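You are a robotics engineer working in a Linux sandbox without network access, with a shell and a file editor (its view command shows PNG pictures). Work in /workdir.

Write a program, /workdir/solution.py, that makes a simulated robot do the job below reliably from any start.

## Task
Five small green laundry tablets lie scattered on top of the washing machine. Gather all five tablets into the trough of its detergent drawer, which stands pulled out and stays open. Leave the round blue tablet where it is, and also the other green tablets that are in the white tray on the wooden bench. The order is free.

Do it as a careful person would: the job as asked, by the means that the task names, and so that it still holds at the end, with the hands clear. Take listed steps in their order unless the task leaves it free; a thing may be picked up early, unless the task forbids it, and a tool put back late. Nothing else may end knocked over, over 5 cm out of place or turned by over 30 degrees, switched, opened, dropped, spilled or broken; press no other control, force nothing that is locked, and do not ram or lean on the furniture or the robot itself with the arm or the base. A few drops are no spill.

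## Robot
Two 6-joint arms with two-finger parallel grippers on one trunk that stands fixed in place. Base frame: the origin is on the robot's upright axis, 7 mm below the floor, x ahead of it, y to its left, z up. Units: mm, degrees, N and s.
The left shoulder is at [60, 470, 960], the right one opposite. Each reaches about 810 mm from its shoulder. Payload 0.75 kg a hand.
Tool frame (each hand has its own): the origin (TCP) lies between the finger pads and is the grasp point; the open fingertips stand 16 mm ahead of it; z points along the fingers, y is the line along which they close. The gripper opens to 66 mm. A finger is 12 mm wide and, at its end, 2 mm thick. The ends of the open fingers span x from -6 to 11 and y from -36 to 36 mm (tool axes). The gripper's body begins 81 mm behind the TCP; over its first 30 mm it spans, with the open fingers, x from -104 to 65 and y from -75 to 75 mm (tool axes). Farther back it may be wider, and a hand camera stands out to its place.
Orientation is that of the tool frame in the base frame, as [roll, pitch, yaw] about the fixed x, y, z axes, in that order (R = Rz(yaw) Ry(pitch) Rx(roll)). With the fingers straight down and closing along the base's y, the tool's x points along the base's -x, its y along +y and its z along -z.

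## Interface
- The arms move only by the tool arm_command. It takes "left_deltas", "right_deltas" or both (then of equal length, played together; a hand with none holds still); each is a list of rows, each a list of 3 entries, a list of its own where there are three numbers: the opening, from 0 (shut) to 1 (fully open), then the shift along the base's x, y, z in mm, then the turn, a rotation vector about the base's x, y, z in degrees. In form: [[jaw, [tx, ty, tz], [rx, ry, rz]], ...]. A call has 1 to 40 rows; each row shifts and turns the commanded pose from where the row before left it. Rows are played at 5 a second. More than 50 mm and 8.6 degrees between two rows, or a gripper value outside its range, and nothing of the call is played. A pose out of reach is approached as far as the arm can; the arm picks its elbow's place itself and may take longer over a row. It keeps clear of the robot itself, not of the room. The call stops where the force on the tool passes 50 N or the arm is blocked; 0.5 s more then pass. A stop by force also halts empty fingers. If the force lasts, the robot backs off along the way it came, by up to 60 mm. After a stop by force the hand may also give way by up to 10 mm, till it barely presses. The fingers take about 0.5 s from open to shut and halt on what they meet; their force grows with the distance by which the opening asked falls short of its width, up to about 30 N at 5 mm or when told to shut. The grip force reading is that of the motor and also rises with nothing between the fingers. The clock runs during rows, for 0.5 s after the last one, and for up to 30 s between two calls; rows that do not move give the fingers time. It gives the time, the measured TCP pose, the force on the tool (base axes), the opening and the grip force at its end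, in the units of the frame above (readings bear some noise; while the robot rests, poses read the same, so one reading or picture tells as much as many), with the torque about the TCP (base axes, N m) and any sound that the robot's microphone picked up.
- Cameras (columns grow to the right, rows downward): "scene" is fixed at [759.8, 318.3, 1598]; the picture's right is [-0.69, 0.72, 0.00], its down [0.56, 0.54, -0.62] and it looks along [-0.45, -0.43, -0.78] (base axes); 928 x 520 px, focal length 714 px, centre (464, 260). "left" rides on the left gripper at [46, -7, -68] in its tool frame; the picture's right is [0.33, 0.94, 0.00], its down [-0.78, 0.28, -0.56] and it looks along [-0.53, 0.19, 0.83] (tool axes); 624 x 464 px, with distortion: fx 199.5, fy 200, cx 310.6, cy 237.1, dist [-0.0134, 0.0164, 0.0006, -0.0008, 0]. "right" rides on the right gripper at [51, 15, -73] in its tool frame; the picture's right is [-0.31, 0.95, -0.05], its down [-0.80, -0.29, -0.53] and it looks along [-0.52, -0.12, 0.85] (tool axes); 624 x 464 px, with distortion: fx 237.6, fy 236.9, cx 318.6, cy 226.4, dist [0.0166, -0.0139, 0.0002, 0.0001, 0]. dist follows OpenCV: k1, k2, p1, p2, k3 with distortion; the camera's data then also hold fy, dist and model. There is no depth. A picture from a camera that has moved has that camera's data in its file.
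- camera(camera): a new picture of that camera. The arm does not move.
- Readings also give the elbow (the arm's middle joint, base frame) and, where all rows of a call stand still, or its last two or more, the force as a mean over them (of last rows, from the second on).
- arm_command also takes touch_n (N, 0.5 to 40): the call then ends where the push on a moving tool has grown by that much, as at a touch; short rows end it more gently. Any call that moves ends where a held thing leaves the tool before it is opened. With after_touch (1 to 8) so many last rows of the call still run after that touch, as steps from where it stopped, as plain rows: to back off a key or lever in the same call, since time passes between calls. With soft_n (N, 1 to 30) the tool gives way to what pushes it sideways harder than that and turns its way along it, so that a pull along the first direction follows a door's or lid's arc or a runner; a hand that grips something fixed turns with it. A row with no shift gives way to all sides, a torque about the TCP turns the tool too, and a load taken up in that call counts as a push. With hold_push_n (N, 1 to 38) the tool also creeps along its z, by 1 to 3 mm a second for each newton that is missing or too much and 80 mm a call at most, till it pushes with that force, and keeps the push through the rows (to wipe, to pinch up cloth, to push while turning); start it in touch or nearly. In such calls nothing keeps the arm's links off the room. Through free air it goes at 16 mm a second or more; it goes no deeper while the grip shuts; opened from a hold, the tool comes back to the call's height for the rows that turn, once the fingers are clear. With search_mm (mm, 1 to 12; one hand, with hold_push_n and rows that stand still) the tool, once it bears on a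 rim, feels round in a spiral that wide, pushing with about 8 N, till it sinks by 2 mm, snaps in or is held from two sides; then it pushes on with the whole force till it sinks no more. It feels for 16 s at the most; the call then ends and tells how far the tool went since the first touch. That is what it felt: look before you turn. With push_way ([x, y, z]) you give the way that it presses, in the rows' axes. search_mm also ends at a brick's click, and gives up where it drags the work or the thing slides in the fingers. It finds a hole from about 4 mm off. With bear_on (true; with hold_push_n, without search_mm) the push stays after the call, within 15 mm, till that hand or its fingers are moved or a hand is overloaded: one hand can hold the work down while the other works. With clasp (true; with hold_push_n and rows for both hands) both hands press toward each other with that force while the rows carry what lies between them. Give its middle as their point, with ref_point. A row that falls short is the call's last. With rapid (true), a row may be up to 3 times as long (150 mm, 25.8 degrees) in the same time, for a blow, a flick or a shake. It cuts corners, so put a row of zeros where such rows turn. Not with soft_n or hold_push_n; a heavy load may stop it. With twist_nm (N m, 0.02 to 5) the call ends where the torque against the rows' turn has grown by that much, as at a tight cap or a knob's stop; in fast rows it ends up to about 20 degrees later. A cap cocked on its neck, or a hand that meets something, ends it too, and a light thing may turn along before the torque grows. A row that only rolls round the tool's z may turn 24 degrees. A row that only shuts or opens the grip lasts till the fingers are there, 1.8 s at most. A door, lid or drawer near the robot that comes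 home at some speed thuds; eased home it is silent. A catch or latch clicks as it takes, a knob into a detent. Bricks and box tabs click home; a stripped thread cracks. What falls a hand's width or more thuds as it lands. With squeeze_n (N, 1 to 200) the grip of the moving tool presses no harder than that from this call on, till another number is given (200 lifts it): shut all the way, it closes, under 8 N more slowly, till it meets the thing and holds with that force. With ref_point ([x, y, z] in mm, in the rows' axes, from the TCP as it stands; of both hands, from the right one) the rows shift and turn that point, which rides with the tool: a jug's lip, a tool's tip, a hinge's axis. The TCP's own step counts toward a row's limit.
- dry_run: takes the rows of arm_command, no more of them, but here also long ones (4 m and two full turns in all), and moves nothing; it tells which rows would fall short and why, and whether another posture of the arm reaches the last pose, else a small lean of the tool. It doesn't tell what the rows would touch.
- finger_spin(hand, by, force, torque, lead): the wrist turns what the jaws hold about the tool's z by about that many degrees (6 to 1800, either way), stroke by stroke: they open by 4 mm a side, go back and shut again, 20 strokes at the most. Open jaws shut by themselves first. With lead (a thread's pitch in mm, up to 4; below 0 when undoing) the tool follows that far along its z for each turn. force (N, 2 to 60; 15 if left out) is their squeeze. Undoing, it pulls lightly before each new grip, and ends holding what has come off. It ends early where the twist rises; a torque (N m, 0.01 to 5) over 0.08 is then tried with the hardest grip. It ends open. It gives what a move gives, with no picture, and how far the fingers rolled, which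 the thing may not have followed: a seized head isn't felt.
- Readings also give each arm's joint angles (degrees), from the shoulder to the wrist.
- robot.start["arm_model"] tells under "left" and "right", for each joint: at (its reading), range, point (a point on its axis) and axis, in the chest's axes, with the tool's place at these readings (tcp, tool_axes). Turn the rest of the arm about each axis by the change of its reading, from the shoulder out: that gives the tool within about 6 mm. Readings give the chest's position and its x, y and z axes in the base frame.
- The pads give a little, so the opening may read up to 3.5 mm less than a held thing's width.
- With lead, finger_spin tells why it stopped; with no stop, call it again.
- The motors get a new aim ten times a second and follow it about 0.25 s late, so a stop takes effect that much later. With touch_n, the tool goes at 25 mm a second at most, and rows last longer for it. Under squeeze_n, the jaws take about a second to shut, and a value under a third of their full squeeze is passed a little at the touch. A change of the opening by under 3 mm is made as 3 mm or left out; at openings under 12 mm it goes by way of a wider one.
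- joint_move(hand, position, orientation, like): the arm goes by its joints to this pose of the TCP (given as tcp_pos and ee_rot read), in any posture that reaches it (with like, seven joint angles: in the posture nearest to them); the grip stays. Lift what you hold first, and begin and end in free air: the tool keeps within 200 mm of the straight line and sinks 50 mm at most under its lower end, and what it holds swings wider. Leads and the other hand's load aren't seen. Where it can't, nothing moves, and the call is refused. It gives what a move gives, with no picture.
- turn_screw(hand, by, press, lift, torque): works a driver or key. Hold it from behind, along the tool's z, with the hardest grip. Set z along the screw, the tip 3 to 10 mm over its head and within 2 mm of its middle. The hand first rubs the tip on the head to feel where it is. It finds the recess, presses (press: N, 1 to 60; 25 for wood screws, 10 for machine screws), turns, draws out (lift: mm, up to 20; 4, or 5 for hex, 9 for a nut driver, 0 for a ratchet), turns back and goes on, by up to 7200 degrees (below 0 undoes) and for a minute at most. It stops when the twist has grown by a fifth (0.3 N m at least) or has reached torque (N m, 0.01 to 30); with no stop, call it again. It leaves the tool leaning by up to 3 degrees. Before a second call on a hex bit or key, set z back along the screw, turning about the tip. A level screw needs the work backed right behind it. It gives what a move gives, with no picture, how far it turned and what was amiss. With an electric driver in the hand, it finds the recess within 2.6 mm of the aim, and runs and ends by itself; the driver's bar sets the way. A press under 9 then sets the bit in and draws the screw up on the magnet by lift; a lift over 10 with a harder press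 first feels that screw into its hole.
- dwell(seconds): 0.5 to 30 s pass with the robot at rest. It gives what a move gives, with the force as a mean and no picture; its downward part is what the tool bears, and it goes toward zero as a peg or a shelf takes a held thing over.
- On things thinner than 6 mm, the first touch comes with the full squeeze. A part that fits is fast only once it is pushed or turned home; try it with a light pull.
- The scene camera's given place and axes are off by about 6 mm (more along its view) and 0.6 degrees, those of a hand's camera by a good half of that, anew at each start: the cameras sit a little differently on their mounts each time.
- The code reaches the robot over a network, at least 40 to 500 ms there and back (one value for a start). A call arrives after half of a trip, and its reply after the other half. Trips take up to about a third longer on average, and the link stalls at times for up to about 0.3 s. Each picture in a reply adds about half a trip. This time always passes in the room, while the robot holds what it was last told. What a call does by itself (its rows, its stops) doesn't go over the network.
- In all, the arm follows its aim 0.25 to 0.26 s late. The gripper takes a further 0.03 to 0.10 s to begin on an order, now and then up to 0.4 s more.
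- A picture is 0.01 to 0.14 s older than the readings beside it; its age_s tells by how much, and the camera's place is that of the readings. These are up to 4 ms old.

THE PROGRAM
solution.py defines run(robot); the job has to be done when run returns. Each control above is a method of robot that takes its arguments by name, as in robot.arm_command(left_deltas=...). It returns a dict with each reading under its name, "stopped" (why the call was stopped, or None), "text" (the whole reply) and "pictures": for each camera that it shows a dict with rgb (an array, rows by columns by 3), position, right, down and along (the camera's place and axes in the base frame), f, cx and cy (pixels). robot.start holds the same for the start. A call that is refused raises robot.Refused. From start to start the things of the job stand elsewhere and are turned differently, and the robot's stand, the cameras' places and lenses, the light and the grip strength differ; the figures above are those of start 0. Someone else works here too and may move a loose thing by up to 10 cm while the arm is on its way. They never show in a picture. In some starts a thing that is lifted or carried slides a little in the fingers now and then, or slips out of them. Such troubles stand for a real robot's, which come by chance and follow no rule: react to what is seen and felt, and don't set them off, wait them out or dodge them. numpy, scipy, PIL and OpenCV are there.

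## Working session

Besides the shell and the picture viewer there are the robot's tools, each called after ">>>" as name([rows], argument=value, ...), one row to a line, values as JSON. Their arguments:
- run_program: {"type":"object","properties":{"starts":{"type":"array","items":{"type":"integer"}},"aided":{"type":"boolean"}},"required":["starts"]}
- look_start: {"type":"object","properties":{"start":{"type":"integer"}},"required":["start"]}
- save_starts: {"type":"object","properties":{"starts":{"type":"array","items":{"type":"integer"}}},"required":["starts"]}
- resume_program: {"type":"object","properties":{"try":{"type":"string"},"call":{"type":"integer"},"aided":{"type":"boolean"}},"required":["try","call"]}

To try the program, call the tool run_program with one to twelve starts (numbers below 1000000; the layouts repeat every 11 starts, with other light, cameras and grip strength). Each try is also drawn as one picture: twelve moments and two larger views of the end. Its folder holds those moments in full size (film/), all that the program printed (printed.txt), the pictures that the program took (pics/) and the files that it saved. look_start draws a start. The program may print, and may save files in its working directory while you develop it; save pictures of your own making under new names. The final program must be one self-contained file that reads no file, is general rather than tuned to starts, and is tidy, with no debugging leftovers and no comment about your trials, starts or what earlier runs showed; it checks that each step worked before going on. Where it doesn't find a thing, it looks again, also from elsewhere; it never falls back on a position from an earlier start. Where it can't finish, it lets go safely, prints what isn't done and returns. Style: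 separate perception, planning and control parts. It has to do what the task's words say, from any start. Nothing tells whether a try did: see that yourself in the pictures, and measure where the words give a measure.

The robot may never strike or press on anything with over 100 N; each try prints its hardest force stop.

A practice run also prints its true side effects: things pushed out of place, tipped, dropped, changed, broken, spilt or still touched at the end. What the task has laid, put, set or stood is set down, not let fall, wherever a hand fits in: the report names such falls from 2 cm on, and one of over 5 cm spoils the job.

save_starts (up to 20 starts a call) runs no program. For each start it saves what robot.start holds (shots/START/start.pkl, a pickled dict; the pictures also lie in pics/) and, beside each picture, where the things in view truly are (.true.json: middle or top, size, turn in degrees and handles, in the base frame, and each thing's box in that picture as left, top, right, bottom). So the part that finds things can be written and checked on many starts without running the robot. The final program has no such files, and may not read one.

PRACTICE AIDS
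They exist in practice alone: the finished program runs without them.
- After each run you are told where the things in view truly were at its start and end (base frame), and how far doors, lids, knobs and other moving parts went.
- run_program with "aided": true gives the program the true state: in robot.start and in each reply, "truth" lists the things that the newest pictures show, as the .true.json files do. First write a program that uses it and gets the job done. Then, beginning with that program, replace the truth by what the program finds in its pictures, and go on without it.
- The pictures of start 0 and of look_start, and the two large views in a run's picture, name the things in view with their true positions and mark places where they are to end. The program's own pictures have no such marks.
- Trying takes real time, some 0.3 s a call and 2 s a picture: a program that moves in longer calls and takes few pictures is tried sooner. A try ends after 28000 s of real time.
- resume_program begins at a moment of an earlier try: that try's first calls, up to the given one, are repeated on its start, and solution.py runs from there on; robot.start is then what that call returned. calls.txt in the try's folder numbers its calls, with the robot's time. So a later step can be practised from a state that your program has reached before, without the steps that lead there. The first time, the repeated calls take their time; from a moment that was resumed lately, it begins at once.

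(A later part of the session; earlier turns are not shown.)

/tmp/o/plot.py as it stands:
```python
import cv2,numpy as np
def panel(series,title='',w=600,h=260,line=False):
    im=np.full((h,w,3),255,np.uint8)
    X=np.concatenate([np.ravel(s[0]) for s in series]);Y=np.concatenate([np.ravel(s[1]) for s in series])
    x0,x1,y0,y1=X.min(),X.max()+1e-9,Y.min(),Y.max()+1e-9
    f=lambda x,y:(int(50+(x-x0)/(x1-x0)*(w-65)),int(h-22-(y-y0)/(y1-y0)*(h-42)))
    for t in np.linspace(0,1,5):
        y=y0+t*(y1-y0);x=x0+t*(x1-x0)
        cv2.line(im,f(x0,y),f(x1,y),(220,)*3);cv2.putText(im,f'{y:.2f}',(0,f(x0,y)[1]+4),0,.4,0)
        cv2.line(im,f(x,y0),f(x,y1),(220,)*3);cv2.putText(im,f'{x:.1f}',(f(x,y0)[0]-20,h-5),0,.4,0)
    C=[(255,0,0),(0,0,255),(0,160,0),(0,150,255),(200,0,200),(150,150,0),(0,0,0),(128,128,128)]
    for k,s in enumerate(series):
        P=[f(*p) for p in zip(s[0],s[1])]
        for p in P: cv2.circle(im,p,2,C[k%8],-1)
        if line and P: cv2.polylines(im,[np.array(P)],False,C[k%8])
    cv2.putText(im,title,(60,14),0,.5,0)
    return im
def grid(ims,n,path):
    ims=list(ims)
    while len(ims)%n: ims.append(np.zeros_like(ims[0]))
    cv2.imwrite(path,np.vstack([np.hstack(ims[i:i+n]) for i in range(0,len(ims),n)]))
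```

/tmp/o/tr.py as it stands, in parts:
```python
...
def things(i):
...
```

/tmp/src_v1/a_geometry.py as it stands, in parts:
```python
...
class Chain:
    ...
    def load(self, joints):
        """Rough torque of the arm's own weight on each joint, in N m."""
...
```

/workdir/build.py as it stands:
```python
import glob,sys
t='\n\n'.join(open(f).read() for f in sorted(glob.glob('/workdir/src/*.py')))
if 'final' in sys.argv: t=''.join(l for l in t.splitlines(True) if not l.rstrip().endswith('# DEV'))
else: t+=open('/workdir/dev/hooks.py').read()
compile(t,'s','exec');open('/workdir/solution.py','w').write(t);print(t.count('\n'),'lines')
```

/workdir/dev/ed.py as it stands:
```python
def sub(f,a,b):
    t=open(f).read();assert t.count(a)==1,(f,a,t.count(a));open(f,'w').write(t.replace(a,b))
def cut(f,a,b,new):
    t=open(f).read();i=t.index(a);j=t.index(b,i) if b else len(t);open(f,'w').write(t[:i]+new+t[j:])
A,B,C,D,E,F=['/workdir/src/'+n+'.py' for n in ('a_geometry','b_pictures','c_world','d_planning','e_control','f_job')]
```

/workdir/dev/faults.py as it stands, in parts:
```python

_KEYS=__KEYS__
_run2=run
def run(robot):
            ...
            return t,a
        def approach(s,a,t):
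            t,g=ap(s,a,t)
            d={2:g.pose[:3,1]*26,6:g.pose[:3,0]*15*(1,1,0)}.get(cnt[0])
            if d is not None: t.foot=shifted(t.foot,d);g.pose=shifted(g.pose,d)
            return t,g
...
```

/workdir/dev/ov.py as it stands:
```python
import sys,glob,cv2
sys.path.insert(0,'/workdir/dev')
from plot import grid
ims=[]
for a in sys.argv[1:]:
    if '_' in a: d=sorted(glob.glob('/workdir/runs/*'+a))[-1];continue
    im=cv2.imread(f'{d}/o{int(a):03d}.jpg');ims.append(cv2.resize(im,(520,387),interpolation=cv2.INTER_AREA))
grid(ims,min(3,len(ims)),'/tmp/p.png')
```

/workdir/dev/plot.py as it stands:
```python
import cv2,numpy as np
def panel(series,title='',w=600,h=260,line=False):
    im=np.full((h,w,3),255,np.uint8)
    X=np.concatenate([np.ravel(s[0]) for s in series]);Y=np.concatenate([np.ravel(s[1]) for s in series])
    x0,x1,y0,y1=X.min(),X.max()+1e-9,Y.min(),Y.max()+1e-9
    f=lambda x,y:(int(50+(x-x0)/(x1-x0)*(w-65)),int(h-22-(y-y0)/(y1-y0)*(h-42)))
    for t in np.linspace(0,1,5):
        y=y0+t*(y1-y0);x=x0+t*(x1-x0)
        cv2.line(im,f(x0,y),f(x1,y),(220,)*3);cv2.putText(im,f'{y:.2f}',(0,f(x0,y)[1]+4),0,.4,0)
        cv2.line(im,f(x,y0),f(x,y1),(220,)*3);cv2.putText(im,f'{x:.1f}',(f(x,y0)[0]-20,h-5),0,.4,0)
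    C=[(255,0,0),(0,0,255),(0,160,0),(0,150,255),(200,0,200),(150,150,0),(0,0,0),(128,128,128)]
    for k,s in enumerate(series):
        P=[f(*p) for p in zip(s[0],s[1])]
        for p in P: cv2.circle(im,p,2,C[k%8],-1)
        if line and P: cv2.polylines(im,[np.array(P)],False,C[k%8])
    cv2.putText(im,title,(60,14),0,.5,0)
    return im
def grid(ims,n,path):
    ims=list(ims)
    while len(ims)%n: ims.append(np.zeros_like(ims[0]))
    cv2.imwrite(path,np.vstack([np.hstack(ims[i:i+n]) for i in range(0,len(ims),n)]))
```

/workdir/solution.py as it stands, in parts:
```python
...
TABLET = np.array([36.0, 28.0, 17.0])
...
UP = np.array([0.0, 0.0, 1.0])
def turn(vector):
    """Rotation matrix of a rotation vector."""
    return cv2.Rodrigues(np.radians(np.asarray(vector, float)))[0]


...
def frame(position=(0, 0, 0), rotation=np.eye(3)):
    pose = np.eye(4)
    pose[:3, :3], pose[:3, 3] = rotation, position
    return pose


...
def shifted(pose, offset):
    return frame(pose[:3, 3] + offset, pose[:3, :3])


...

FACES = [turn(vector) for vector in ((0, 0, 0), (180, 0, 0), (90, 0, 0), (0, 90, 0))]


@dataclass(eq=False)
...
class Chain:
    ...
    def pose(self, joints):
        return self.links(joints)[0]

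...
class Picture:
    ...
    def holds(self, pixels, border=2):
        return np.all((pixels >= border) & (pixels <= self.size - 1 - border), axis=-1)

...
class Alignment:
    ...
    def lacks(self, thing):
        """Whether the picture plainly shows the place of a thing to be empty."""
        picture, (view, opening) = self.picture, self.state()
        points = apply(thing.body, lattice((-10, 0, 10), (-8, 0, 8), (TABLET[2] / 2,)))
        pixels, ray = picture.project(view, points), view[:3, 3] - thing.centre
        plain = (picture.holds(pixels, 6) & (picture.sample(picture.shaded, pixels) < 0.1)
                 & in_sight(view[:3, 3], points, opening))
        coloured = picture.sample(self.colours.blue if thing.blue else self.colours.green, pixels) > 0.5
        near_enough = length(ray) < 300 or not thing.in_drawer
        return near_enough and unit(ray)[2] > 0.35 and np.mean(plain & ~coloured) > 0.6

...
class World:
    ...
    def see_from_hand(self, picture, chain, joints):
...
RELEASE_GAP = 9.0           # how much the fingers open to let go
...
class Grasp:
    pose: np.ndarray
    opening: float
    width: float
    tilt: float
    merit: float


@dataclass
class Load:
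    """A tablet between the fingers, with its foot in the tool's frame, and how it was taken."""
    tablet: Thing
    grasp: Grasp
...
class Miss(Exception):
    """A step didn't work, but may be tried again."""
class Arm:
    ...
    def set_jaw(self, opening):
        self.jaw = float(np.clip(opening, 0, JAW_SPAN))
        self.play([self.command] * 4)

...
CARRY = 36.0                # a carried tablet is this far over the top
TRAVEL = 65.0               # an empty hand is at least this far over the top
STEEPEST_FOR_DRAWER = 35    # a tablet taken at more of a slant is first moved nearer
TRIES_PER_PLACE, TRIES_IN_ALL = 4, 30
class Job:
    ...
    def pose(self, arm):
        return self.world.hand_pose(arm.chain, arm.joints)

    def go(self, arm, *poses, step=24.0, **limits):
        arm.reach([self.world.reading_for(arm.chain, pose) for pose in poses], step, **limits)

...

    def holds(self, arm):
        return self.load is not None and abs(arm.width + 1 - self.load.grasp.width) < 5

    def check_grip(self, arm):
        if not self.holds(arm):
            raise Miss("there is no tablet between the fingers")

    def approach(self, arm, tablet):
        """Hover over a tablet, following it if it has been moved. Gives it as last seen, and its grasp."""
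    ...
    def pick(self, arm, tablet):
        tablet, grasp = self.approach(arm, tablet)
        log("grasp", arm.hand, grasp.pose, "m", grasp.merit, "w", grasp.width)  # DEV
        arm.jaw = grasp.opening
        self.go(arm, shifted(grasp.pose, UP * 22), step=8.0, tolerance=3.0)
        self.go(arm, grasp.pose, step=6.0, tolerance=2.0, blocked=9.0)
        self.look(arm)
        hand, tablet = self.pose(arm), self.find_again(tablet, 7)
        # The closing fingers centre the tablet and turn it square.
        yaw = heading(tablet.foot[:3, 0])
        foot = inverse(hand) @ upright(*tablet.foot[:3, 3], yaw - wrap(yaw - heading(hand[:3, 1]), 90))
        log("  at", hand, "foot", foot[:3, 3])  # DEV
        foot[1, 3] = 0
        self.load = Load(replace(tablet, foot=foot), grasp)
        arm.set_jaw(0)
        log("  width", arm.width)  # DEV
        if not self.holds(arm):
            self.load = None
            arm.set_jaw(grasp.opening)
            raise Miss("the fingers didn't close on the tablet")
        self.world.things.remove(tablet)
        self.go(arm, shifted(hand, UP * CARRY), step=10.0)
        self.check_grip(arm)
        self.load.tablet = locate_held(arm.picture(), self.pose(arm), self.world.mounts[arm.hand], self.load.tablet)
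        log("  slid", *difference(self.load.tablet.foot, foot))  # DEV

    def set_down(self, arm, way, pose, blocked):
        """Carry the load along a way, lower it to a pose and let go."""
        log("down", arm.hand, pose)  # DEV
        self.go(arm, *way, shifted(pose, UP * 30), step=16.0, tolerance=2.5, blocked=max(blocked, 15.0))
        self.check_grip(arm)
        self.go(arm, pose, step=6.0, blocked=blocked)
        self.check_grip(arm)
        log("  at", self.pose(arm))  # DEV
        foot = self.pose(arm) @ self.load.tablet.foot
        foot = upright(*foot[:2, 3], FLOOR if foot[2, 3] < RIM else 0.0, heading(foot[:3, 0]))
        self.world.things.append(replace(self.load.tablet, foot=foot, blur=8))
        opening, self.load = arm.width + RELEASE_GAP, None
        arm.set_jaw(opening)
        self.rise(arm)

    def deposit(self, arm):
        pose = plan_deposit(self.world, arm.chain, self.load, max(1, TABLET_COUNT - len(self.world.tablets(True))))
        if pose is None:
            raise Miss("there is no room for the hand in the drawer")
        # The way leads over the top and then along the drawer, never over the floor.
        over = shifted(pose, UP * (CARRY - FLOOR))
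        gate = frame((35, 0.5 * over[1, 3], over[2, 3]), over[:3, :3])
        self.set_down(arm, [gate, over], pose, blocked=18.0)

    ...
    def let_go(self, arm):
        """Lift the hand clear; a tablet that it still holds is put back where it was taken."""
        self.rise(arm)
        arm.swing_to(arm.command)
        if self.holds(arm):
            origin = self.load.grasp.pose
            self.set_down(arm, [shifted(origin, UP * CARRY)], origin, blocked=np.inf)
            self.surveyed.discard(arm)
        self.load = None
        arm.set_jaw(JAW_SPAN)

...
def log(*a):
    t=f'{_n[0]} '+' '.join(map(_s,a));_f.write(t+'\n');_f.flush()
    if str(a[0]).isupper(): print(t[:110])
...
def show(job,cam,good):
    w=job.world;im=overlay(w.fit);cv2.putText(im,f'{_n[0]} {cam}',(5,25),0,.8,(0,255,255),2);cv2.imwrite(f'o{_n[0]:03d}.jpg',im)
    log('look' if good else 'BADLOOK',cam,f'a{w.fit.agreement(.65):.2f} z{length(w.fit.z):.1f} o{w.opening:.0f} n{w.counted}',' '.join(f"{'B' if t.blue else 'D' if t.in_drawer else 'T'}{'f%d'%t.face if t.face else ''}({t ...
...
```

```bash
cd /workdir && grep -v '   miss' runs/013_start12/log.txt | cut -c1-170 | sed -n '1,23p;94,200p'; python - <<'E'
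import pickle
s,rec=pickle.load(open('/workdir/runs/013_start25/rec.pkl','rb'))
for i in range(19,30):
    k,a,r=rec[i];print(i+1,k,r.get('left_gripper_width'),r.get('left_grip_force'),r.get('left_tcp_pos'),r.get('left_wrist_force'),r['stopped'])
E
sed -n '/^2[3-9] /p' runs/013_start25/log.txt
```

```text
3 look scene a0.90 z0.3 o197 n0 T(43,70) T(71,-138) T(96,-25) T(97,-275) B(198,14) T(198,-201)
6 look left a0.81 z1.2 o196 n0 T(44,69) T(71,-138) T(96,-25) T(97,-275) B(198,14) T(198,-201)
8 look left a0.80 z0.6 o196 n0 T(44,69) T(72,-138) T(97,-25) T(97,-275) B(198,14) T(198,-201)
10 look left a0.69 z1.4 o196 n0 T(44,69) T(72,-138) T(97,-275) T(97,-24) B(195,17) T(198,-201)
12 look left a0.69 z0.7 o196 n0 T(43,70) T(72,-138) T(97,-275) T(97,-24) B(195,17) T(198,-201)
12 grasp left (47,74,20.2 a-130 t50 r0) m 0 w 36.0
15 look left a0.58 z0.8 o196 n0 T(43,70) T(72,-138) T(97,-275) T(97,-24) B(195,17) T(198,-201)
15   at (47,74,20.9 a-130 t50 r-0) foot [12.8 -0.6 17.2]
16   width 35.1
18   slid [-3.8 0 -0.9] [-0 0.7 -0]
18 down left (47,74,24.0 a-130 t-32 r0)
20   at (47,74,23.6 a-130 t-32 r0)
25 look left a0.72 z1.2 o196 n0 Tf2(52,79) T(72,-138) T(96,-25) T(97,-275) B(195,17) T(198,-201)
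27 look left a0.69 z0.8 o196 n0 Tf2(52,78) T(72,-138) T(96,-25) T(97,-275) B(195,17) T(198,-201)
27 grasp left (55,81,21.7 a-138 t50 r0) m 0 w 36.0
32 look left a0.50 z0.9 o196 n0 Tf2(52,78) T(72,-138) T(96,-25) T(97,-275) B(195,17) T(198,-201)
32   at (55,80,21.3 a-138 t50 r1) foot [13.2 -0.8 17.3]
33   width 35.9
35   slid [0 0 0] [0 0 0]
35 down left (55,81,17.1 a-138 t-32 r0)
39   at (55,81,18.7 a-138 t-32 r0)
44 look left a0.73 z0.7 o196 n0 Tf1(62,86) T(72,-138) T(96,-25) T(97,-275) B(195,17) T(198,-201)
45 FLIPPED
175 look left a0.62 z0.4 o196 n3 D(-153,-23) D(-136,22) D(-98,-42) T(43,-52) Tf1(60,88) B(198,14)
175   at (42,-51,21.3 a-31 t15 r0) foot [5.1 -0.5 20.7]
176   width 35.1
178   slid [-3.3 0 -1] [0 -1.4 -0]
178 down left (-64,-23,-78.2 a0 t10 r0)
180   at (-65,-22,-78.5 a-0 t10 r0)
184 look left a0.76 z0.7 o196 n4 D(-153,-23) D(-135,22) D(-98,-42) D(-63,-23) Tf1(60,88) B(198,14)
185 look scene a0.85 z0.2 o196 n4 D(-152,-23) D(-135,22) D(-98,-42) D(-63,-23) B(197,14)
187 look left a0.80 z0.5 o196 n4 D(-151,-23) D(-135,22) D(-98,-42) D(-63,-23) Tf1(61,87) B(197,14)
189 look left a0.69 z0.6 o196 n4 D(-151,-23) D(-135,22) D(-98,-42) D(-63,-22) Tf1(63,89) B(194,18)
189 grasp left (65,87,20.0 a-36 t0 r0) m 8.9 w 28.0
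192 look left a0.66 z0.8 o196 n4 D(-151,-23) D(-135,22) D(-98,-42) D(-63,-22) B(192,19)
192 Miss the tablet is no longer where it was
196 look left a0.68 z0.3 o196 n4 D(-151,-23) D(-135,22) D(-98,-42) D(-63,-22) B(193,18)
197 look scene a0.89 z0.2 o196 n4 D(-151,-21) D(-136,22) D(-98,-42) D(-63,-23) B(198,14)
199 look left a0.80 z0.4 o196 n4 D(-151,-23) D(-135,22) D(-98,-42) D(-63,-23) Tf1(62,87) B(198,14)
201 look left a0.70 z0.4 o196 n4 D(-151,-23) D(-135,22) D(-98,-42) D(-63,-22) Tf1(62,88) B(194,19)
201 grasp left (64,87,20.0 a-36 t0 r0) m 8.9 w 28.0
204 look left a0.68 z0.5 o196 n4 D(-151,-23) D(-135,22) D(-98,-42) D(-63,-22) B(193,19)
204 Miss the tablet is no longer where it was
208 look left a0.69 z0.3 o196 n4 D(-151,-23) D(-135,22) D(-98,-42) D(-63,-22) Tf1(62,88) B(194,18)
209 look scene a0.89 z0.1 o196 n4 D(-152,-20) D(-136,22) D(-98,-42) D(-63,-23) B(198,14)
211 look left a0.79 z0.3 o196 n4 D(-151,-23) D(-135,22) D(-98,-42) D(-63,-23) Tf1(61,87) B(198,14)
213 look left a0.81 z0.5 o196 n4 D(-151,-23) D(-135,22) D(-98,-42) D(-63,-23) Tf1(66,88) B(194,17)
215 look left a0.73 z0.4 o196 n4 D(-151,-23) D(-135,22) D(-98,-42) D(-64,-22) B(193,19)
215 Miss the tablet is no longer where it was
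218 look left a0.73 z0.4 o196 n4 D(-151,-23) D(-135,22) D(-98,-42) D(-64,-22) B(193,19)
219 look scene a0.89 z0.2 o196 n4 D(-151,-21) D(-136,22) D(-98,-42) D(-63,-23) B(198,14)
221 look left a0.80 z0.4 o196 n4 D(-151,-23) D(-136,22) D(-98,-42) D(-63,-23) Tf1(61,87) B(198,14)
223 look left a0.70 z0.3 o196 n4 D(-151,-23) D(-136,22) D(-98,-42) D(-64,-22) Tf1(62,89) B(193,18)
223 grasp left (64,88,20.0 a-36 t0 r0) m 8.9 w 28.0
226 look left a0.66 z0.6 o196 n4 D(-151,-23) D(-136,22) D(-98,-42) D(-63,-22) B(194,19)
226 Miss the tablet is no longer where it was
230 look left a0.70 z0.2 o196 n4 D(-151,-23) D(-136,22) D(-98,-42) D(-63,-22) B(193,18)
231 look scene a0.89 z0.1 o196 n4 D(-151,-21) D(-136,22) D(-98,-42) D(-63,-23) B(198,14)
233 look left a0.80 z0.4 o196 n4 D(-151,-23) D(-135,22) D(-98,-42) D(-63,-23) Tf1(62,87) B(198,14)
235 look left a0.72 z0.7 o196 n4 D(-152,-23) D(-136,22) D(-98,-42) D(-63,-23) Tf1(62,87) B(198,14)
237 look left a0.76 z0.5 o196 n4 D(-152,-23) D(-136,22) D(-98,-42) D(-63,-23) Tf1(62,87) B(198,14)
239 look left a0.76 z0.9 o196 n4 D(-152,-23) D(-136,22) D(-98,-42) D(-63,-23) Tf1(61,86) B(193,16)
241 look left a0.84 z0.7 o196 n4 D(-152,-23) D(-136,22) D(-98,-42) D(-63,-23) Tf1(61,86) B(195,17)
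245 look right a0.77 z0.4 o196 n4 D(-152,-22) D(-136,22) D(-98,-42) D(-64,-23) Tf1(61,86) B(195,17)
247 look right a0.86 z0.7 o196 n4 D(-152,-22) D(-136,22) D(-98,-42) D(-64,-23) Tf1(61,86) B(194,13)
249 look right a0.80 z0.4 o196 n4 D(-152,-22) D(-136,22) D(-98,-42) D(-64,-23) Tf1(61,86) B(194,13)
251 look right a0.79 z1.2 o196 n4 D(-152,-22) D(-136,22) D(-98,-42) D(-64,-23) Tf1(61,86) B(194,13)
252 END F33 real 718
20 camera None None None None None
21 arm_command 27.4 12.6 [528.2, 160.6, 884.3] [-7.0, 4.6, -2.3] None
22 arm_command 27.4 12.2 [526.1, 161.9, 915.7] [-3.6, 3.2, -9.6] None
23 camera None None None None None
24 arm_command 22.8 11.3 [364.6, 220.6, 815.5] [-1.3, 0.5, 12.2] None
25 arm_command 22.0 12.0 [364.9, 220.3, 812.5] [4.1, -4.3, 15.3] None
26 arm_command 22.0 11.7 [362.7, 221.8, 811.7] [4.7, -5.5, 12.3] None
27 arm_command 21.7 11.2 [361.2, 222.7, 923.2] [-1.4, 1.3, -10.3] None
28 joint_move 21.7 12.1 [361.5, 222.5, 923.6] [-1.1, 1.3, -10.0] None
29 arm_command 66.1 0.1 [361.9, 221.8, 925.1] [-1.9, 2.3, -9.6] None
30 camera None None None None None
23   slid [1.1 0 1.7] [-0 1.8 0]
23 down left (-90,76,-79.0 a0 t0 r0)
24    miss left [2.3 -2.2 5.4] [-0 -5 -4 1 3 -3] [0 1 1 0.4 -1 -0.3]
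25    miss left [2.6 -2.5 2.4] [1 -2 -3 -0 -3 2] [0 1 1 -1 -1 1]
26    miss left [0.4 -1 1.6] [0 -2 -1 1 1 -1] [-1 1 1 0.7 1 -1]
26 Miss there is no tablet between the fingers
27    miss left [-0.8 1.7 -0.9] [-1 -2 4 -1 -2 0] [-0 -1 -1 0 1 0.3]
29 SOUND heard: thud
```

```bash
cd /workdir && python dev/ov.py 013_start12 185 187 189 192 196 213
```

```text
(no output)
```

View /tmp/p.png

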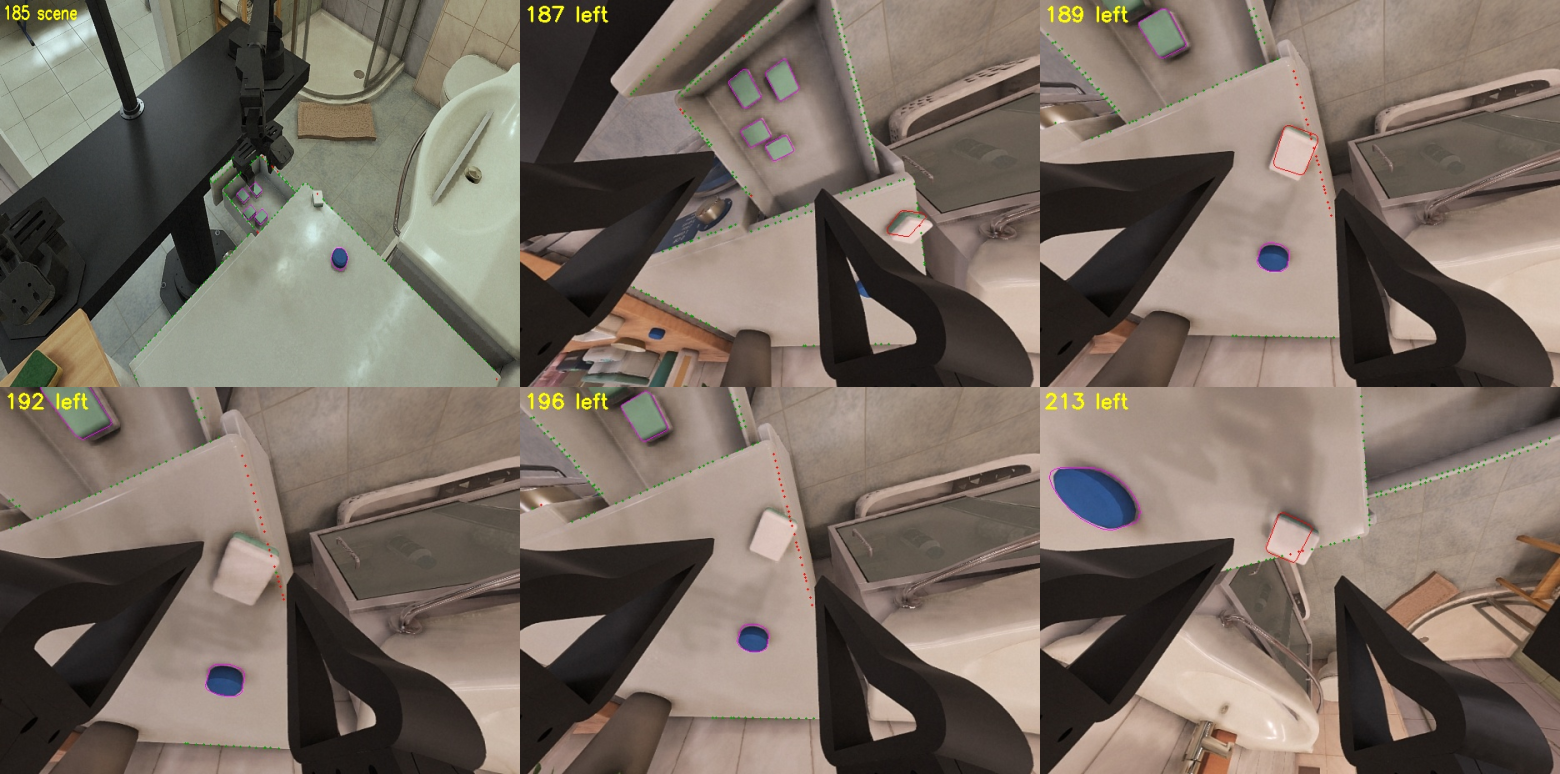

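```bash
cd /workdir && for d in runs/01[123]_*; do echo $d $(grep -o '[TD]f[123]([-0-9]*,[-0-9]*)' $d/log.txt | sort | uniq -c | sort -rn | head -6 | tr -s ' \n' ' '); done
```

```text
runs/011_start100 5 Df3(-110,-41) 1 Df3(-142,-24)
runs/011_start103
runs/011_start104
runs/011_start107
runs/011_start109 1 Df3(-44,-27)
runs/011_start7
runs/012_start199
runs/012_start200 1 Df3(-44,-22)
runs/012_start201 8 Df3(-103,-53) 2 Tf3(26,8)
runs/012_start202
runs/012_start204
runs/012_start206
runs/012_start207
runs/012_start209
runs/013_start11 19 Df3(-107,46) 12 Tf3(91,59) 3 Df3(-107,47) 2 Tf3(91,58) 1 Tf3(92,59) 1 Tf3(85,52)
runs/013_start12 6 Tf1(61,86) 4 Tf1(62,87) 3 Tf1(61,87) 3 Tf1(60,88) 2 Tf2(52,78) 2 Tf1(62,88)
runs/013_start13
runs/013_start15
runs/013_start17
runs/013_start19
runs/013_start25
```

```bash
cd /workdir && python - <<'E'
import sys;sys.path.insert(0,'dev')
from ed import *
sub(A,'''FACES = [turn(vector) for vector in ((0, 0, 0), (180, 0, 0), (90, 0, 0), (0, 90, 0))]
''','''FACES = [turn(vector) for vector in ((0, 0, 0), (180, 0, 0), (90, 0, 0), (0, 90, 0))]
WHITE_SIDE_UP = 1
''')
sub(C,'''        """Whether the picture plainly shows the place of a thing to be empty."""
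''','''        """Whether the picture plainly shows the place of a thing to be empty."""
        if thing.face == WHITE_SIDE_UP:     # too little of its green shows for that
            return False
''')
cut(F,'    def holds(self, arm):','    def approach(','''    def check_grip(self, arm):
        if not self.load.grasp.fits(arm.width):
            raise Miss("the tablet has slipped")

''')
sub(D,'''    merit: float

''','''    merit: float

    def fits(self, reading):
        """Whether shut fingers that read this opening hold the tablet as planned; their pads give a little."""
        return abs(reading + 1 - self.width) < 5

''')
sub(F,'''        self.load = Load(replace(tablet, foot=foot), grasp)
        arm.set_jaw(0)
        log("  width", arm.width)  # DEV
        if not self.holds(arm):
            self.load = None
            arm.set_jaw(grasp.opening)
            raise Miss("the fingers didn't close on the tablet")
        self.world.things.remove(tablet)
''','''        self.load = Load(replace(tablet, foot=foot), grasp)
        self.world.things.remove(tablet)
        arm.set_jaw(0)
        log("  width", arm.width)  # DEV
        if not grasp.fits(arm.width):
            self.load = None
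            arm.set_jaw(grasp.opening)
            raise Miss("the fingers didn't close on the tablet")
''')
sub(F,'''        log("  at", self.pose(arm))  # DEV
        foot = self.pose(arm) @ self.load.tablet.foot
''','''        self.release(arm)

    def release(self, arm):
        log("  at", self.pose(arm))  # DEV
        foot = self.pose(arm) @ self.load.tablet.foot
''')
sub(F,"opening, self.load = arm.width + RELEASE_GAP, None","opening, self.load = max(arm.width, self.load.grasp.width - 1) + RELEASE_GAP, None")
sub(F,"gate = frame((35, 0.5","gate = frame((GATE, 0.5")
sub(F,'''STEEPEST_FOR_DRAWER = 35 ''','''GATE = 35.0                 # the way between the top and the drawer turns this far behind the top's edge
STEEPEST_FOR_DRAWER = 35 ''')
sub(F,'''        if self.holds(arm):
            origin = self.load.grasp.pose
            self.set_down(arm, [shifted(origin, UP * CARRY)], origin, blocked=np.inf)
            self.surveyed.discard(arm)
''','''        if self.load and arm.width > TABLET.min() / 2:
            here, origin = self.pose(arm), self.load.grasp.pose
            gate = shifted(here, (max(0.0, GATE - here[0, 3]), 0, 0))
            self.go(arm, gate, shifted(origin, UP * CARRY), step=16.0)
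            self.go(arm, origin, step=6.0, blocked=np.inf)
            self.release(arm)
            self.surveyed.discard(arm)
''')
E
grep -n "holds(arm" src/*.py; grep -n "_KEYS=" solution.py | cut -c1-600 > /tmp/keys.txt; cat /tmp/keys.txt; python - <<'E'
import subprocess
keys=open('/tmp/keys.txt').read().split('_KEYS=')[1].strip()
open('/workdir/dev/keys.txt','w').write(keys)
subprocess.run(['python','/workdir/build.py'])
open('/workdir/solution.py','a').write(open('/workdir/dev/faults.py').read().replace('__KEYS__',keys))
compile(open('/workdir/solution.py').read(),'s','exec')
E
```

```text
1639:_KEYS={11: [683.9, -490.3, 1534.6], 12: [714.7, -341.3, 1597.9], 13: [516.5, 665.4, 1427.6], 15: [609.9, 1035.2, 1456.5], 17: [814.5, -97.3, 1600.1], 19: [732.1, -388.8, 1605.9], 25: [738.5, -345.1, 1540.3]}
1647 lines
```

>>> run_program(starts=[12,25,15])

```text
start 12: the program ran to its end; ended at 523 s after 221 calls; force stops 0; side effects: none; picture: runs/014_start12/film.png
truly, at the start (base frame, mm): laundry tablet middle [485.0, 150.0, 877.0], turned -45.0 degrees; inside of the detergent drawer top [328.0, 94.0, 770.0], turned -95.0 degrees; laundry tablet middle [529.0, 51.0, 877.0], turned -58.0 degrees; laundry tablet middle [493.0, -59.0, 877.0], turned 171.0 degrees; laundry tablet middle [506.0, -197.0, 877.0], turned -82.0 degrees; laundry tablet middle [614.0, -133.0, 877.0], turned 54.0 degrees; detergent drawer middle [324.0, 95.0, 798.0], slid to 195.7 (shut 0.0, open 200.0); washing machine programme dial middle [388.0, -94.0, 809.0], turned to 0.0 degrees (shut 0.0, open 250.0); cistern tablet middle [632.0, 82.0, 877.0], turned -95.0 degrees; washing machine start button middle [371.0, -368.0, 796.0], slid to -0.0 (shut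 0.0, open 3.0); laundry tablet middle [409.0, -521.0, 919.0], turned -95.0 degrees; laundry tablet middle [459.0, -526.0, 919.0], turned -68.0 degrees; sponge middle [280.0, -549.0, 923.0]
truly, at the end (base frame, mm): laundry tablet middle [339.0, 51.0, 778.0], turned -92.0 degrees; inside of the detergent drawer top [328.0, 94.0, 770.0], turned -95.0 degrees; laundry tablet middle [298.0, 120.0, 778.0], turned 175.0 degrees; laundry tablet middle [292.0, 75.0, 778.0], turned -5.0 degrees; laundry tablet middle [351.0, 93.0, 778.0], turned -155.0 degrees; laundry tablet middle [352.0, 139.0, 778.0], turned 84.0 degrees; sponge middle [280.0, -549.0, 923.0]; laundry tablet middle [409.0, -521.0, 919.0], turned -95.0 degrees; laundry tablet middle [459.0, -526.0, 919.0], turned -68.0 degrees; pod tray middle [430.0, -568.0, 924.0], turned -95.0 degrees; laundry tablet middle [455.0, -571.0, 919.0], turned -59.0 degrees; laundry tablet middle [401.0, -611.0, 919.0], turned -77.0 degrees; washing machine start button middle [371.0, -368.0, 796.0], slid to -0.0 (shut 0.0, open 3.0); nail brush middle [302.0, -715.0, 923.0], turned -22.0 degrees; cistern tablet middle [588.0, -493.0, 915.0], turned -95.0 degrees; dryer water tank middle [371.0, -583.0, 811.0], turned -95.0 degrees
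truly, parts that move: detergent drawer slides from 0 (shut) to 200 (open) mm: 195.7 at the start, 195.7 to 195.7 on the way, 195.7 at the end; washing machine programme dial turns from 0 (shut) to 250 (open) degrees: 0 at the start, 0 to 0 on the way, 0 at the end; washing machine start button slides from 0 (shut) to 3 (open) mm: -0 at the start, -0 to -0 on the way, -0 at the end; washing machine door turns from 0 (shut) to 130 (open) degrees: 0 at the start, 0 to 0 on the way, 0 at the end; soap dispenser battery cover turns from 0 (shut) to 115 (open) degrees: -0 at the start, -0 to -0 on the way, -0 at the end
scenario 12
47 FLIPPED
Done: all five tablets lie in the detergent drawer.
221 END F33 real 650

start 25: the program ran to its end; ended at 380 s after 164 calls; force stops 0; side effects: none; picture: runs/014_start25/film.png
truly, at the start (base frame, mm): laundry tablet middle [536.0, 92.0, 868.0], turned 81.0 degrees; inside of the detergent drawer top [349.0, 144.0, 761.0], turned -88.0 degrees; laundry tablet middle [539.0, 33.0, 868.0], turned 4.0 degrees; laundry tablet middle [563.0, -25.0, 868.0], turned 67.0 degrees; laundry tablet middle [588.0, -159.0, 868.0], turned -19.0 degrees; laundry tablet middle [523.0, 160.0, 868.0], turned -165.0 degrees; detergent drawer middle [345.0, 144.0, 789.0], slid to 194.0 (shut 0.0, open 200.0); washing machine programme dial middle [432.0, -35.0, 800.0], turned to 0.0 degrees (shut 0.0, open 250.0); cistern tablet middle [588.0, 120.0, 868.0], turned -88.0 degrees; washing machine start button middle [453.0, -308.0, 787.0], slid to -0.0 (shut 0.0, open 3.0); sponge middle [391.0, -497.0, 913.0]; laundry tablet middle [562.0, -453.0, 910.0], turned -61.0 degrees
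truly, at the end (base frame, mm): laundry tablet middle [304.0, 166.0, 769.0], turned -87.0 degrees; inside of the detergent drawer top [349.0, 144.0, 761.0], turned -88.0 degrees; laundry tablet middle [364.0, 192.0, 769.0], turned 94.0 degrees; laundry tablet middle [393.0, 155.0, 769.0], turned 153.0 degrees; laundry tablet middle [336.0, 122.0, 769.0], turned -88.0 degrees; laundry tablet middle [380.0, 117.0, 774.0], turned -176.0 degrees; sponge middle [391.0, -497.0, 913.0]; laundry tablet middle [512.0, -455.0, 910.0], turned -88.0 degrees; laundry tablet middle [514.0, -500.0, 910.0], turned -79.0 degrees; laundry tablet middle [516.0, -545.0, 910.0], turned -70.0 degrees; pod tray middle [539.0, -499.0, 915.0], turned -88.0 degrees; nail brush middle [403.0, -667.0, 914.0], turned -19.0 degrees; laundry tablet middle [562.0, -453.0, 910.0], turned -61.0 degrees; laundry tablet middle [564.0, -498.0, 910.0], turned -52.0 degrees; laundry tablet middle [566.0, -543.0, 910.0], turned -43.0 degrees; dryer water tank middle [483.0, -521.0, 802.0], turned -88.0 degrees
truly, parts that move: detergent drawer slides from 0 (shut) to 200 (open) mm: 194 at the start, 194 to 194 on the way, 194 at the end; washing machine programme dial turns from 0 (shut) to 250 (open) degrees: 0 at the start, 0 to 0 on the way, 0 at the end; washing machine start button slides from 0 (shut) to 3 (open) mm: -0 at the start, -0 to -0 on the way, -0 at the end; soap dispenser battery cover turns from 0 (shut) to 115 (open) degrees: -0 at the start, -0 to -0 on the way, -0 at the end; washing machine door turns from 0 (shut) to 130 (open) degrees: 0 at the start, 0 to 0 on the way, 0 at the end
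scenario 25
A step didn't work: the tablet has slipped
Done: all five tablets lie in the detergent drawer.
164 END F35 real 486

start 15: the program ran to its end; ended at 490 s after 205 calls; force stops 0; side effects: none; picture: runs/014_start15/film.png
truly, at the start (base frame, mm): laundry tablet middle [565.0, 65.0, 876.0], turned -158.0 degrees; inside of the detergent drawer top [341.0, 160.0, 769.0], turned -92.0 degrees; laundry tablet middle [610.0, -59.0, 876.0], turned 151.0 degrees; laundry tablet middle [608.0, -173.0, 876.0], turned -35.0 degrees; laundry tablet middle [608.0, -118.0, 876.0], turned 16.0 degrees; laundry tablet middle [497.0, -78.0, 876.0], turned -127.0 degrees; washing machine start button middle [398.0, -299.0, 795.0], slid to -0.0 (shut 0.0, open 3.0); laundry tablet middle [445.0, -450.0, 918.0], turned -92.0 degrees; laundry tablet middle [443.0, -495.0, 918.0], turned -83.0 degrees; washing machine programme dial middle [401.0, -24.0, 808.0], turned to 0.0 degrees (shut 0.0, open 250.0); pod tray middle [468.0, -496.0, 923.0], turned -92.0 degrees; sponge middle [338.0, -521.0, 921.0]; laundry tablet middle [493.0, -497.0, 918.0], turned -56.0 degrees; cistern tablet middle [622.0, -412.0, 914.0], turned -92.0 degrees; laundry tablet middle [441.0, -540.0, 918.0], turned -74.0 degrees; laundry tablet middle [491.0, -542.0, 918.0], turned -47.0 degrees
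truly, at the end (base frame, mm): laundry tablet middle [297.0, 163.0, 777.0], turned 88.0 degrees; inside of the detergent drawer top [341.0, 160.0, 769.0], turned -92.0 degrees; laundry tablet middle [344.0, 205.0, 777.0], turned 88.0 degrees; laundry tablet middle [386.0, 181.0, 777.0], turned -2.0 degrees; laundry tablet middle [386.0, 135.0, 777.0], turned 179.0 degrees; laundry tablet middle [346.0, 138.0, 777.0], turned -93.0 degrees; sponge middle [338.0, -521.0, 921.0]; laundry tablet middle [445.0, -450.0, 918.0], turned -92.0 degrees; laundry tablet middle [443.0, -495.0, 918.0], turned -83.0 degrees; laundry tablet middle [441.0, -540.0, 918.0], turned -74.0 degrees; pod tray middle [468.0, -496.0, 923.0], turned -92.0 degrees; laundry tablet middle [495.0, -452.0, 918.0], turned -65.0 degrees; laundry tablet middle [493.0, -497.0, 918.0], turned -56.0 degrees; laundry tablet middle [491.0, -542.0, 918.0], turned -47.0 degrees; nail brush middle [314.0, -675.0, 922.0], turned -39.0 degrees; dryer water tank middle [410.0, -513.0, 810.0], turned -92.0 degrees
truly, parts that move: washing machine start button slides from 0 (shut) to 3 (open) mm: -0 at the start, -0 to -0 on the way, -0 at the end; washing machine programme dial turns from 0 (shut) to 250 (open) degrees: 0 at the start, 0 to 0 on the way, 0 at the end; detergent drawer slides from 0 (shut) to 200 (open) mm: 187 at the start, 187 to 187 on the way, 187 at the end; washing machine door turns from 0 (shut) to 130 (open) degrees: 0 at the start, 0 to 0 on the way, 0 at the end; soap dispenser battery cover turns from 0 (shut) to 115 (open) degrees: -0 at the start, -0 to -0 on the way, -0 at the end
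scenario 15
A step didn't work: something is in the right hand's way
A step didn't work: the tablet is no longer where it was
Done: all five tablets lie in the detergent drawer.
205 END F33 real 591
```

```bash
cd /workdir && grep -v '   miss' runs/014_start25/log.txt | grep -E 'grasp|down|width|slid|  at|Miss|SOUND' | cut -c1-120; tail -4 runs/014_start25/log.txt | cut -c1-170
```

```text
13 grasp left (71,9,20.0 a12 t0 r0) m 8.5 w 28.0
16   at (70,9,18.9 a12 t-0 r0) foot [2.3 -0.6 18.9]
17   width 27.4
19   slid [-0.3 0 -0.3] [-0 -0 0]
19 down left (-90,76,-79.0 a0 t0 r0)
20 Miss the tablet has slipped
24   at (71,9,19.2 a12 t-0 r0)
37 grasp left (78,-61,21.8 a-11 t15 r0) m 3.4 w 36.0
40   at (78,-60,21.2 a-12 t15 r0) foot [4.5 -1.3 20.7]
41   width 35.3
43   slid [0.1 0 -0.5] [-0 -0 0]
43 down left (-150,23,-77.1 a-180 t10 r0)
46   at (-150,23,-77.5 a-180 t10 r0)
53 grasp left (75,-119,22.3 a-5 t35 r0) m 4.6 w 28.0
58   at (76,-119,23.0 a-5 t35 r-0) foot [9.8 -1.1 21.3]
59   width 27.4
61   slid [0.2 0 0.1] [-0 0.2 0]
61 down left (-90,42,-73.8 a90 t30 r0)
64   at (-91,43,-73.9 a90 t30 r0)
79 grasp right (99,-183,22.3 a65 t35 r0) m 5.2 w 28.0
82   at (98,-183,21.6 a65 t35 r0) foot [8.2 -1.6 20.6]
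83   width 27.4
85   slid [-2.1 0 -1.2] [0 -0.3 -0]
85 down right (41,-69,21.3 a60 t45 r0)
87   at (41,-69,21.7 a60 t45 r0)
98 grasp left (45,-59,22.3 a-118 t25 r0) m 4.9 w 28.0
101   at (44,-60,21.7 a-118 t25 r-0) foot [8 1.6 20.2]
102   width 27.4
104   slid [-2.1 0 -0.9] [-0 -1 0]
104 down left (-62,8,-77.4 a-30 t20 r0)
106   at (-63,9,-77.1 a-30 t20 r0)
113 grasp left (73,5,26.0 a24 t0 r0) m 8.9 w 17.0
116   at (74,5,26.8 a24 t0 r-0) foot [7.8 0.1 26.8]
117   width 16.3
119   slid [-2.9 0 -1.6] [-0 0.9 0]
119 down left (-71,-30,-73.5 a0 t0 r0)
121   at (-72,-30,-73.1 a-0 t0 r-0)
130 grasp right (119,-312,22.3 a-21 t25 r0) m 6.0 w 28.0
133   at (118,-312,23.1 a-21 t25 r-0) foot [7.1 0.3 22.1]
134   width 27.4
136   slid [-0.4 0 -0.5] [-0 0.6 0]
136 down right (41,-69,26.0 a60 t45 r0)
138   at (42,-69,26.6 a60 t45 r0)
147 grasp left (42,-65,21.3 a-30 t10 r0) m 6.9 w 36.0
150   at (43,-65,19.8 a-30 t10 r0) foot [4.3 -0.2 19.4]
151   width 35.3
153   slid [-1.9 0 -0.8] [0 -0.9 -0]
153 down left (-120,-22,-80.0 a-180 t10 r0)
156   at (-121,-22,-80.3 a180 t10 r-0)
162    miss left [0.3 0 -0.8] [0 2 -1 -1 0 1] [-1 1 -1 1 1 1]
163 look left a0.67 z0.9 o194 n5 D(-150,24) D(-120,-22) D(-89,47) Df2(-76,-29) D(-62,9) B(131,-39)
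164    miss left [0.8 -0.3 -0.7] [2 4 -2 -2 2 1] [-1 -1 -1 -1 1 -1]
164 END F35 real 486
```

View /workdir/runs/014_start25/film.png

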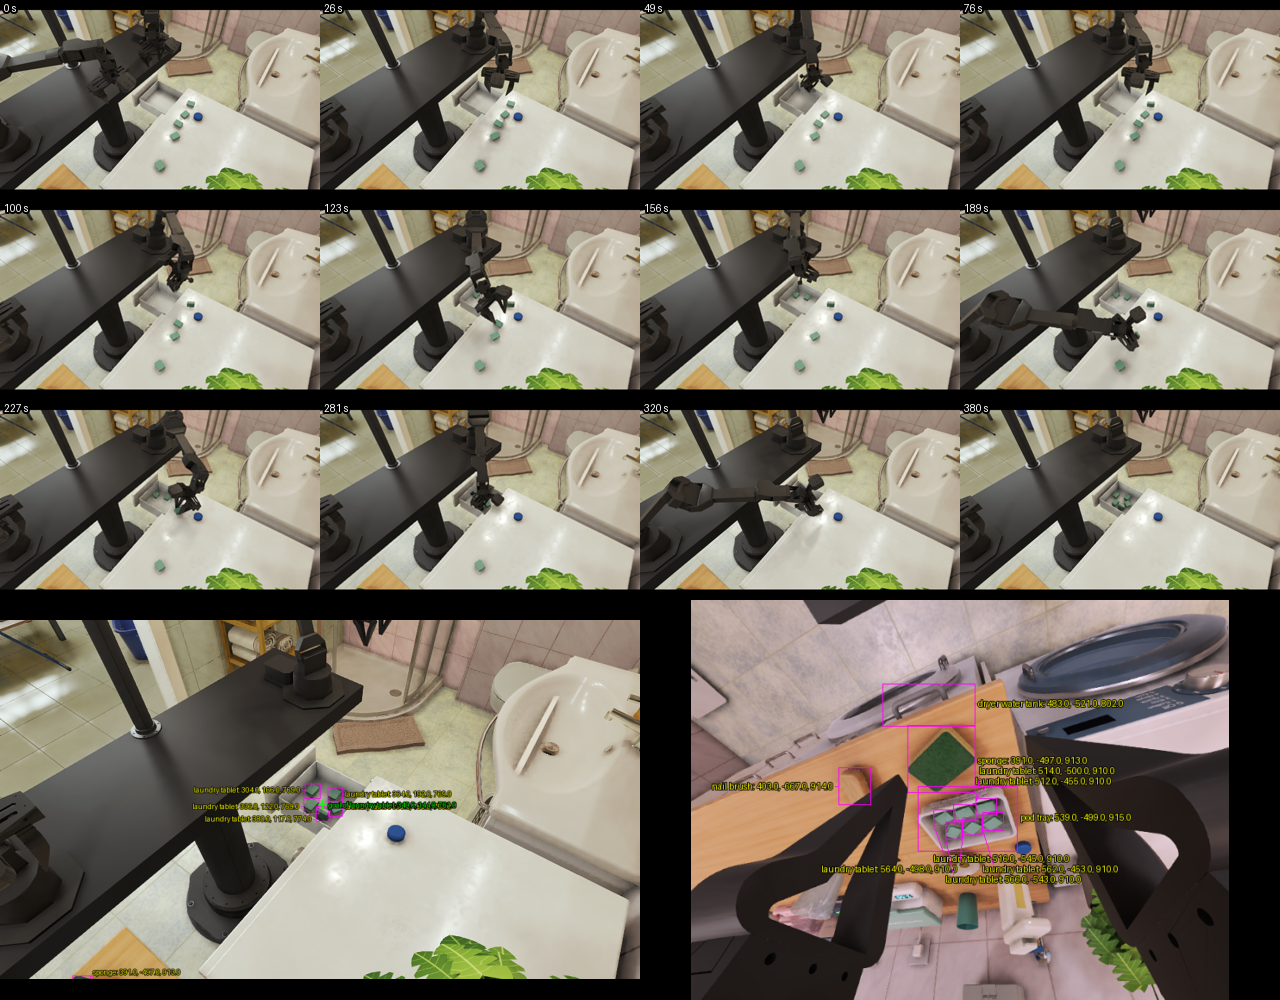

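```bash
cd /workdir && python build.py final && python - <<'E'
import ast,re,builtins,collections
t=open('/workdir/solution.py').read();m=ast.parse(t)
words=collections.Counter(re.findall(r'[A-Za-z_]\w*',t))
defs=set()
for n in ast.walk(m):
    if isinstance(n,(ast.FunctionDef,ast.ClassDef)): defs.add(n.name)
    if isinstance(n,ast.Name) and isinstance(n.ctx,ast.Store): defs.add(n.id)
    if isinstance(n,ast.arg): defs.add(n.arg)
    if isinstance(n,ast.Attribute) and isinstance(n.ctx,ast.Store): defs.add(n.attr)
    if isinstance(n,ast.alias): defs.add(n.asname or n.name)
    if isinstance(n,ast.ExceptHandler) and n.name: defs.add(n.name)
print('once',[d for d in defs if words[d]<2])
print('undef',{n.id for n in ast.walk(m) if isinstance(n,ast.Name) and n.id not in defs and not hasattr(builtins,n.id)})
for f in ast.walk(m):
    if isinstance(f,ast.FunctionDef):
        st={n.id for n in ast.walk(f) if isinstance(n,ast.Name) and isinstance(n.ctx,ast.Store)}|{a.arg for a in f.args.args}
        ld={n.id for n in ast.walk(f) if isinstance(n,ast.Name) and isinstance(n.ctx,ast.Load)}
        if st-ld-{'_','self'}: print(f.name,st-ld-{'_','self'})
# globals that functions load must exist
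import importlib.util,dis,types
sp=importlib.util.spec_from_file_location('s','/workdir/solution.py');s=importlib.util.module_from_spec(sp);import sys;sys.modules['s']=s;sp.loader.exec_module(s)
def walk(c):
    for i in dis.get_instructions(c):
        if i.opname=='LOAD_GLOBAL' and not hasattr(s,i.argval) and not hasattr(builtins,i.argval): print('MISSING',c.co_name,i.argval)
    for k in c.co_consts:
        if isinstance(k,types.CodeType): walk(k)
walk(compile(t,'s','exec'))
print('long',[i+1 for i,l in enumerate(t.split('\n')) if len(l)>120])
E
grep -nE 'DEV|open\(|pickle|truth|print\(|imwrite' solution.py; grep -n -A6 'def look(self' solution.py
```

```text
1592 lines
once ['__getitem__']
undef set()
long []
1560:                print("A step didn't work:", miss)
1574:                print("The hand didn't get clear:", miss)
1592:    print(job.report())
1345:    def look(self, arm):
1346-        """Learn from the hand's camera. Gives how well its picture fits, or 0 if it doesn't."""
1347-        picture = arm.picture()
1348-        agreement = self.world.see_from_hand(picture, arm.chain, arm.joints)
1349-        return agreement
1350-
1351-    def look_from(self, arm, place, twist):
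```

```bash
cd /workdir && python - <<'E'
import sys;sys.path.insert(0,'dev')
from ed import *
sub(F,'''        agreement = self.world.see_from_hand(picture, arm.chain, arm.joints)
        show(self, arm.hand, agreement)  # DEV
        return agreement
''','''        agreement = self.world.see_from_hand(picture, arm.chain, arm.joints)  # DEV
        show(self, arm.hand, agreement)  # DEV
        return agreement  # DEV
        return self.world.see_from_hand(picture, arm.chain, arm.joints)
''')
E
python build.py final && cp solution.py dev/final_a.py && grep -n '#' solution.py | grep -v '=====' | cut -c1-150
```

```text
1591 lines
15:# Shapes and geometry
21:GREEN_LAYER = 8.0           # the upper part of a tablet is green, the rest white
25:TOP_HEIGHT = 864.0          # the machine's nominal height; the true one is measured
27:FASCIA = 18.5               # the control panel and the drawer's front stand out this far
33:TIP = 16.0                  # the fingertips stand this far ahead of the TCP
141:    blur: float = 0.0       # how far off its place may be
253:# Perception: what single pictures show
424:        # Glare washes the colour cast out, so the brightest parts get a white of their own.
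434:        # Tablets turn olive only in the trough's warm shade; over the top, olive is a leaf.
664:# Perception: one estimate of the machine, the cameras and the tablets from all pictures
763:        if thing.face == WHITE_SIDE_UP:     # too little of its green shows for that
840:        # The points of one rounded edge err together, the more so the nearer it is.
872:    # Of one arm: joint offsets, their yield under load, a shift and turn of its base, and of its hand.
883:        self.counted = 0        # the most tablets that one picture has shown in the drawer
978:# Planning: hand poses in the machine's frame
981:TIP_HEIGHT = 4.0            # of the fingertips over the surface while they grip
982:RELEASE_GAP = 9.0           # how much the fingers open to let go
983:AMPLE = 9.0                 # more clearance than this isn't worth anything
985:SPOT_PITCHES = (45.0, 37.5)  # ample and tight room for one tablet and the fingers beside it
986:REAR_CORNER = np.array([[(330, TOP_RIGHT - 100, 0), (TOP_DEPTH, -240, 500)]], float)     # a plant stands here
1032:    # Tablets that are in the trough already may be passed more closely.
1117:    # The floor is full: lay the tablet on the others.
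1166:# Control
1179:    # A joint rests behind its command: by its sag, and by its play against the way it last went.
1180:    SAG = np.array([0.0, 0.2, 0.08, 1.5, 0.5, 0.0])              # degrees per N m
1181:    PLAY = np.array([0.15, 0.56, 0.42, 0.15, 0.2, 0.2])          # degrees
1182:    PLAY_GROWTH = np.array([0.0, 0.087, 0.0, 0.0, 0.0, 0.0])     # degrees per N m
1188:        self.trim = np.zeros((2, 6))    # what the lag lately differed by, going down and going up
1287:# The job
1290:HOVER = 45.0                # the hand looks at a tablet from this far over its grasp
1291:CARRY = 36.0                # a carried tablet is this far over the top
1292:TRAVEL = 65.0               # an empty hand is at least this far over the top
1293:GATE = 35.0                 # the way between the top and the drawer turns this far behind the top's edge
1294:STEEPEST_FOR_DRAWER = 35    # a tablet taken at more of a slant is first moved nearer
1305:        self.active = None      # the one arm that is away from its rest
1308:        self.failures = []      # places where an attempt has failed
1310:    # ---------------------------------------------------------------- moving
1340:    # ---------------------------------------------------------------- looking
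1421:    # ---------------------------------------------------------------- handling
1452:        # The closing fingers centre the tablet and turn it square.
1487:        # The way leads over the top and then along the drawer, never over the floor.
1536:    # ---------------------------------------------------------------- the whole
```

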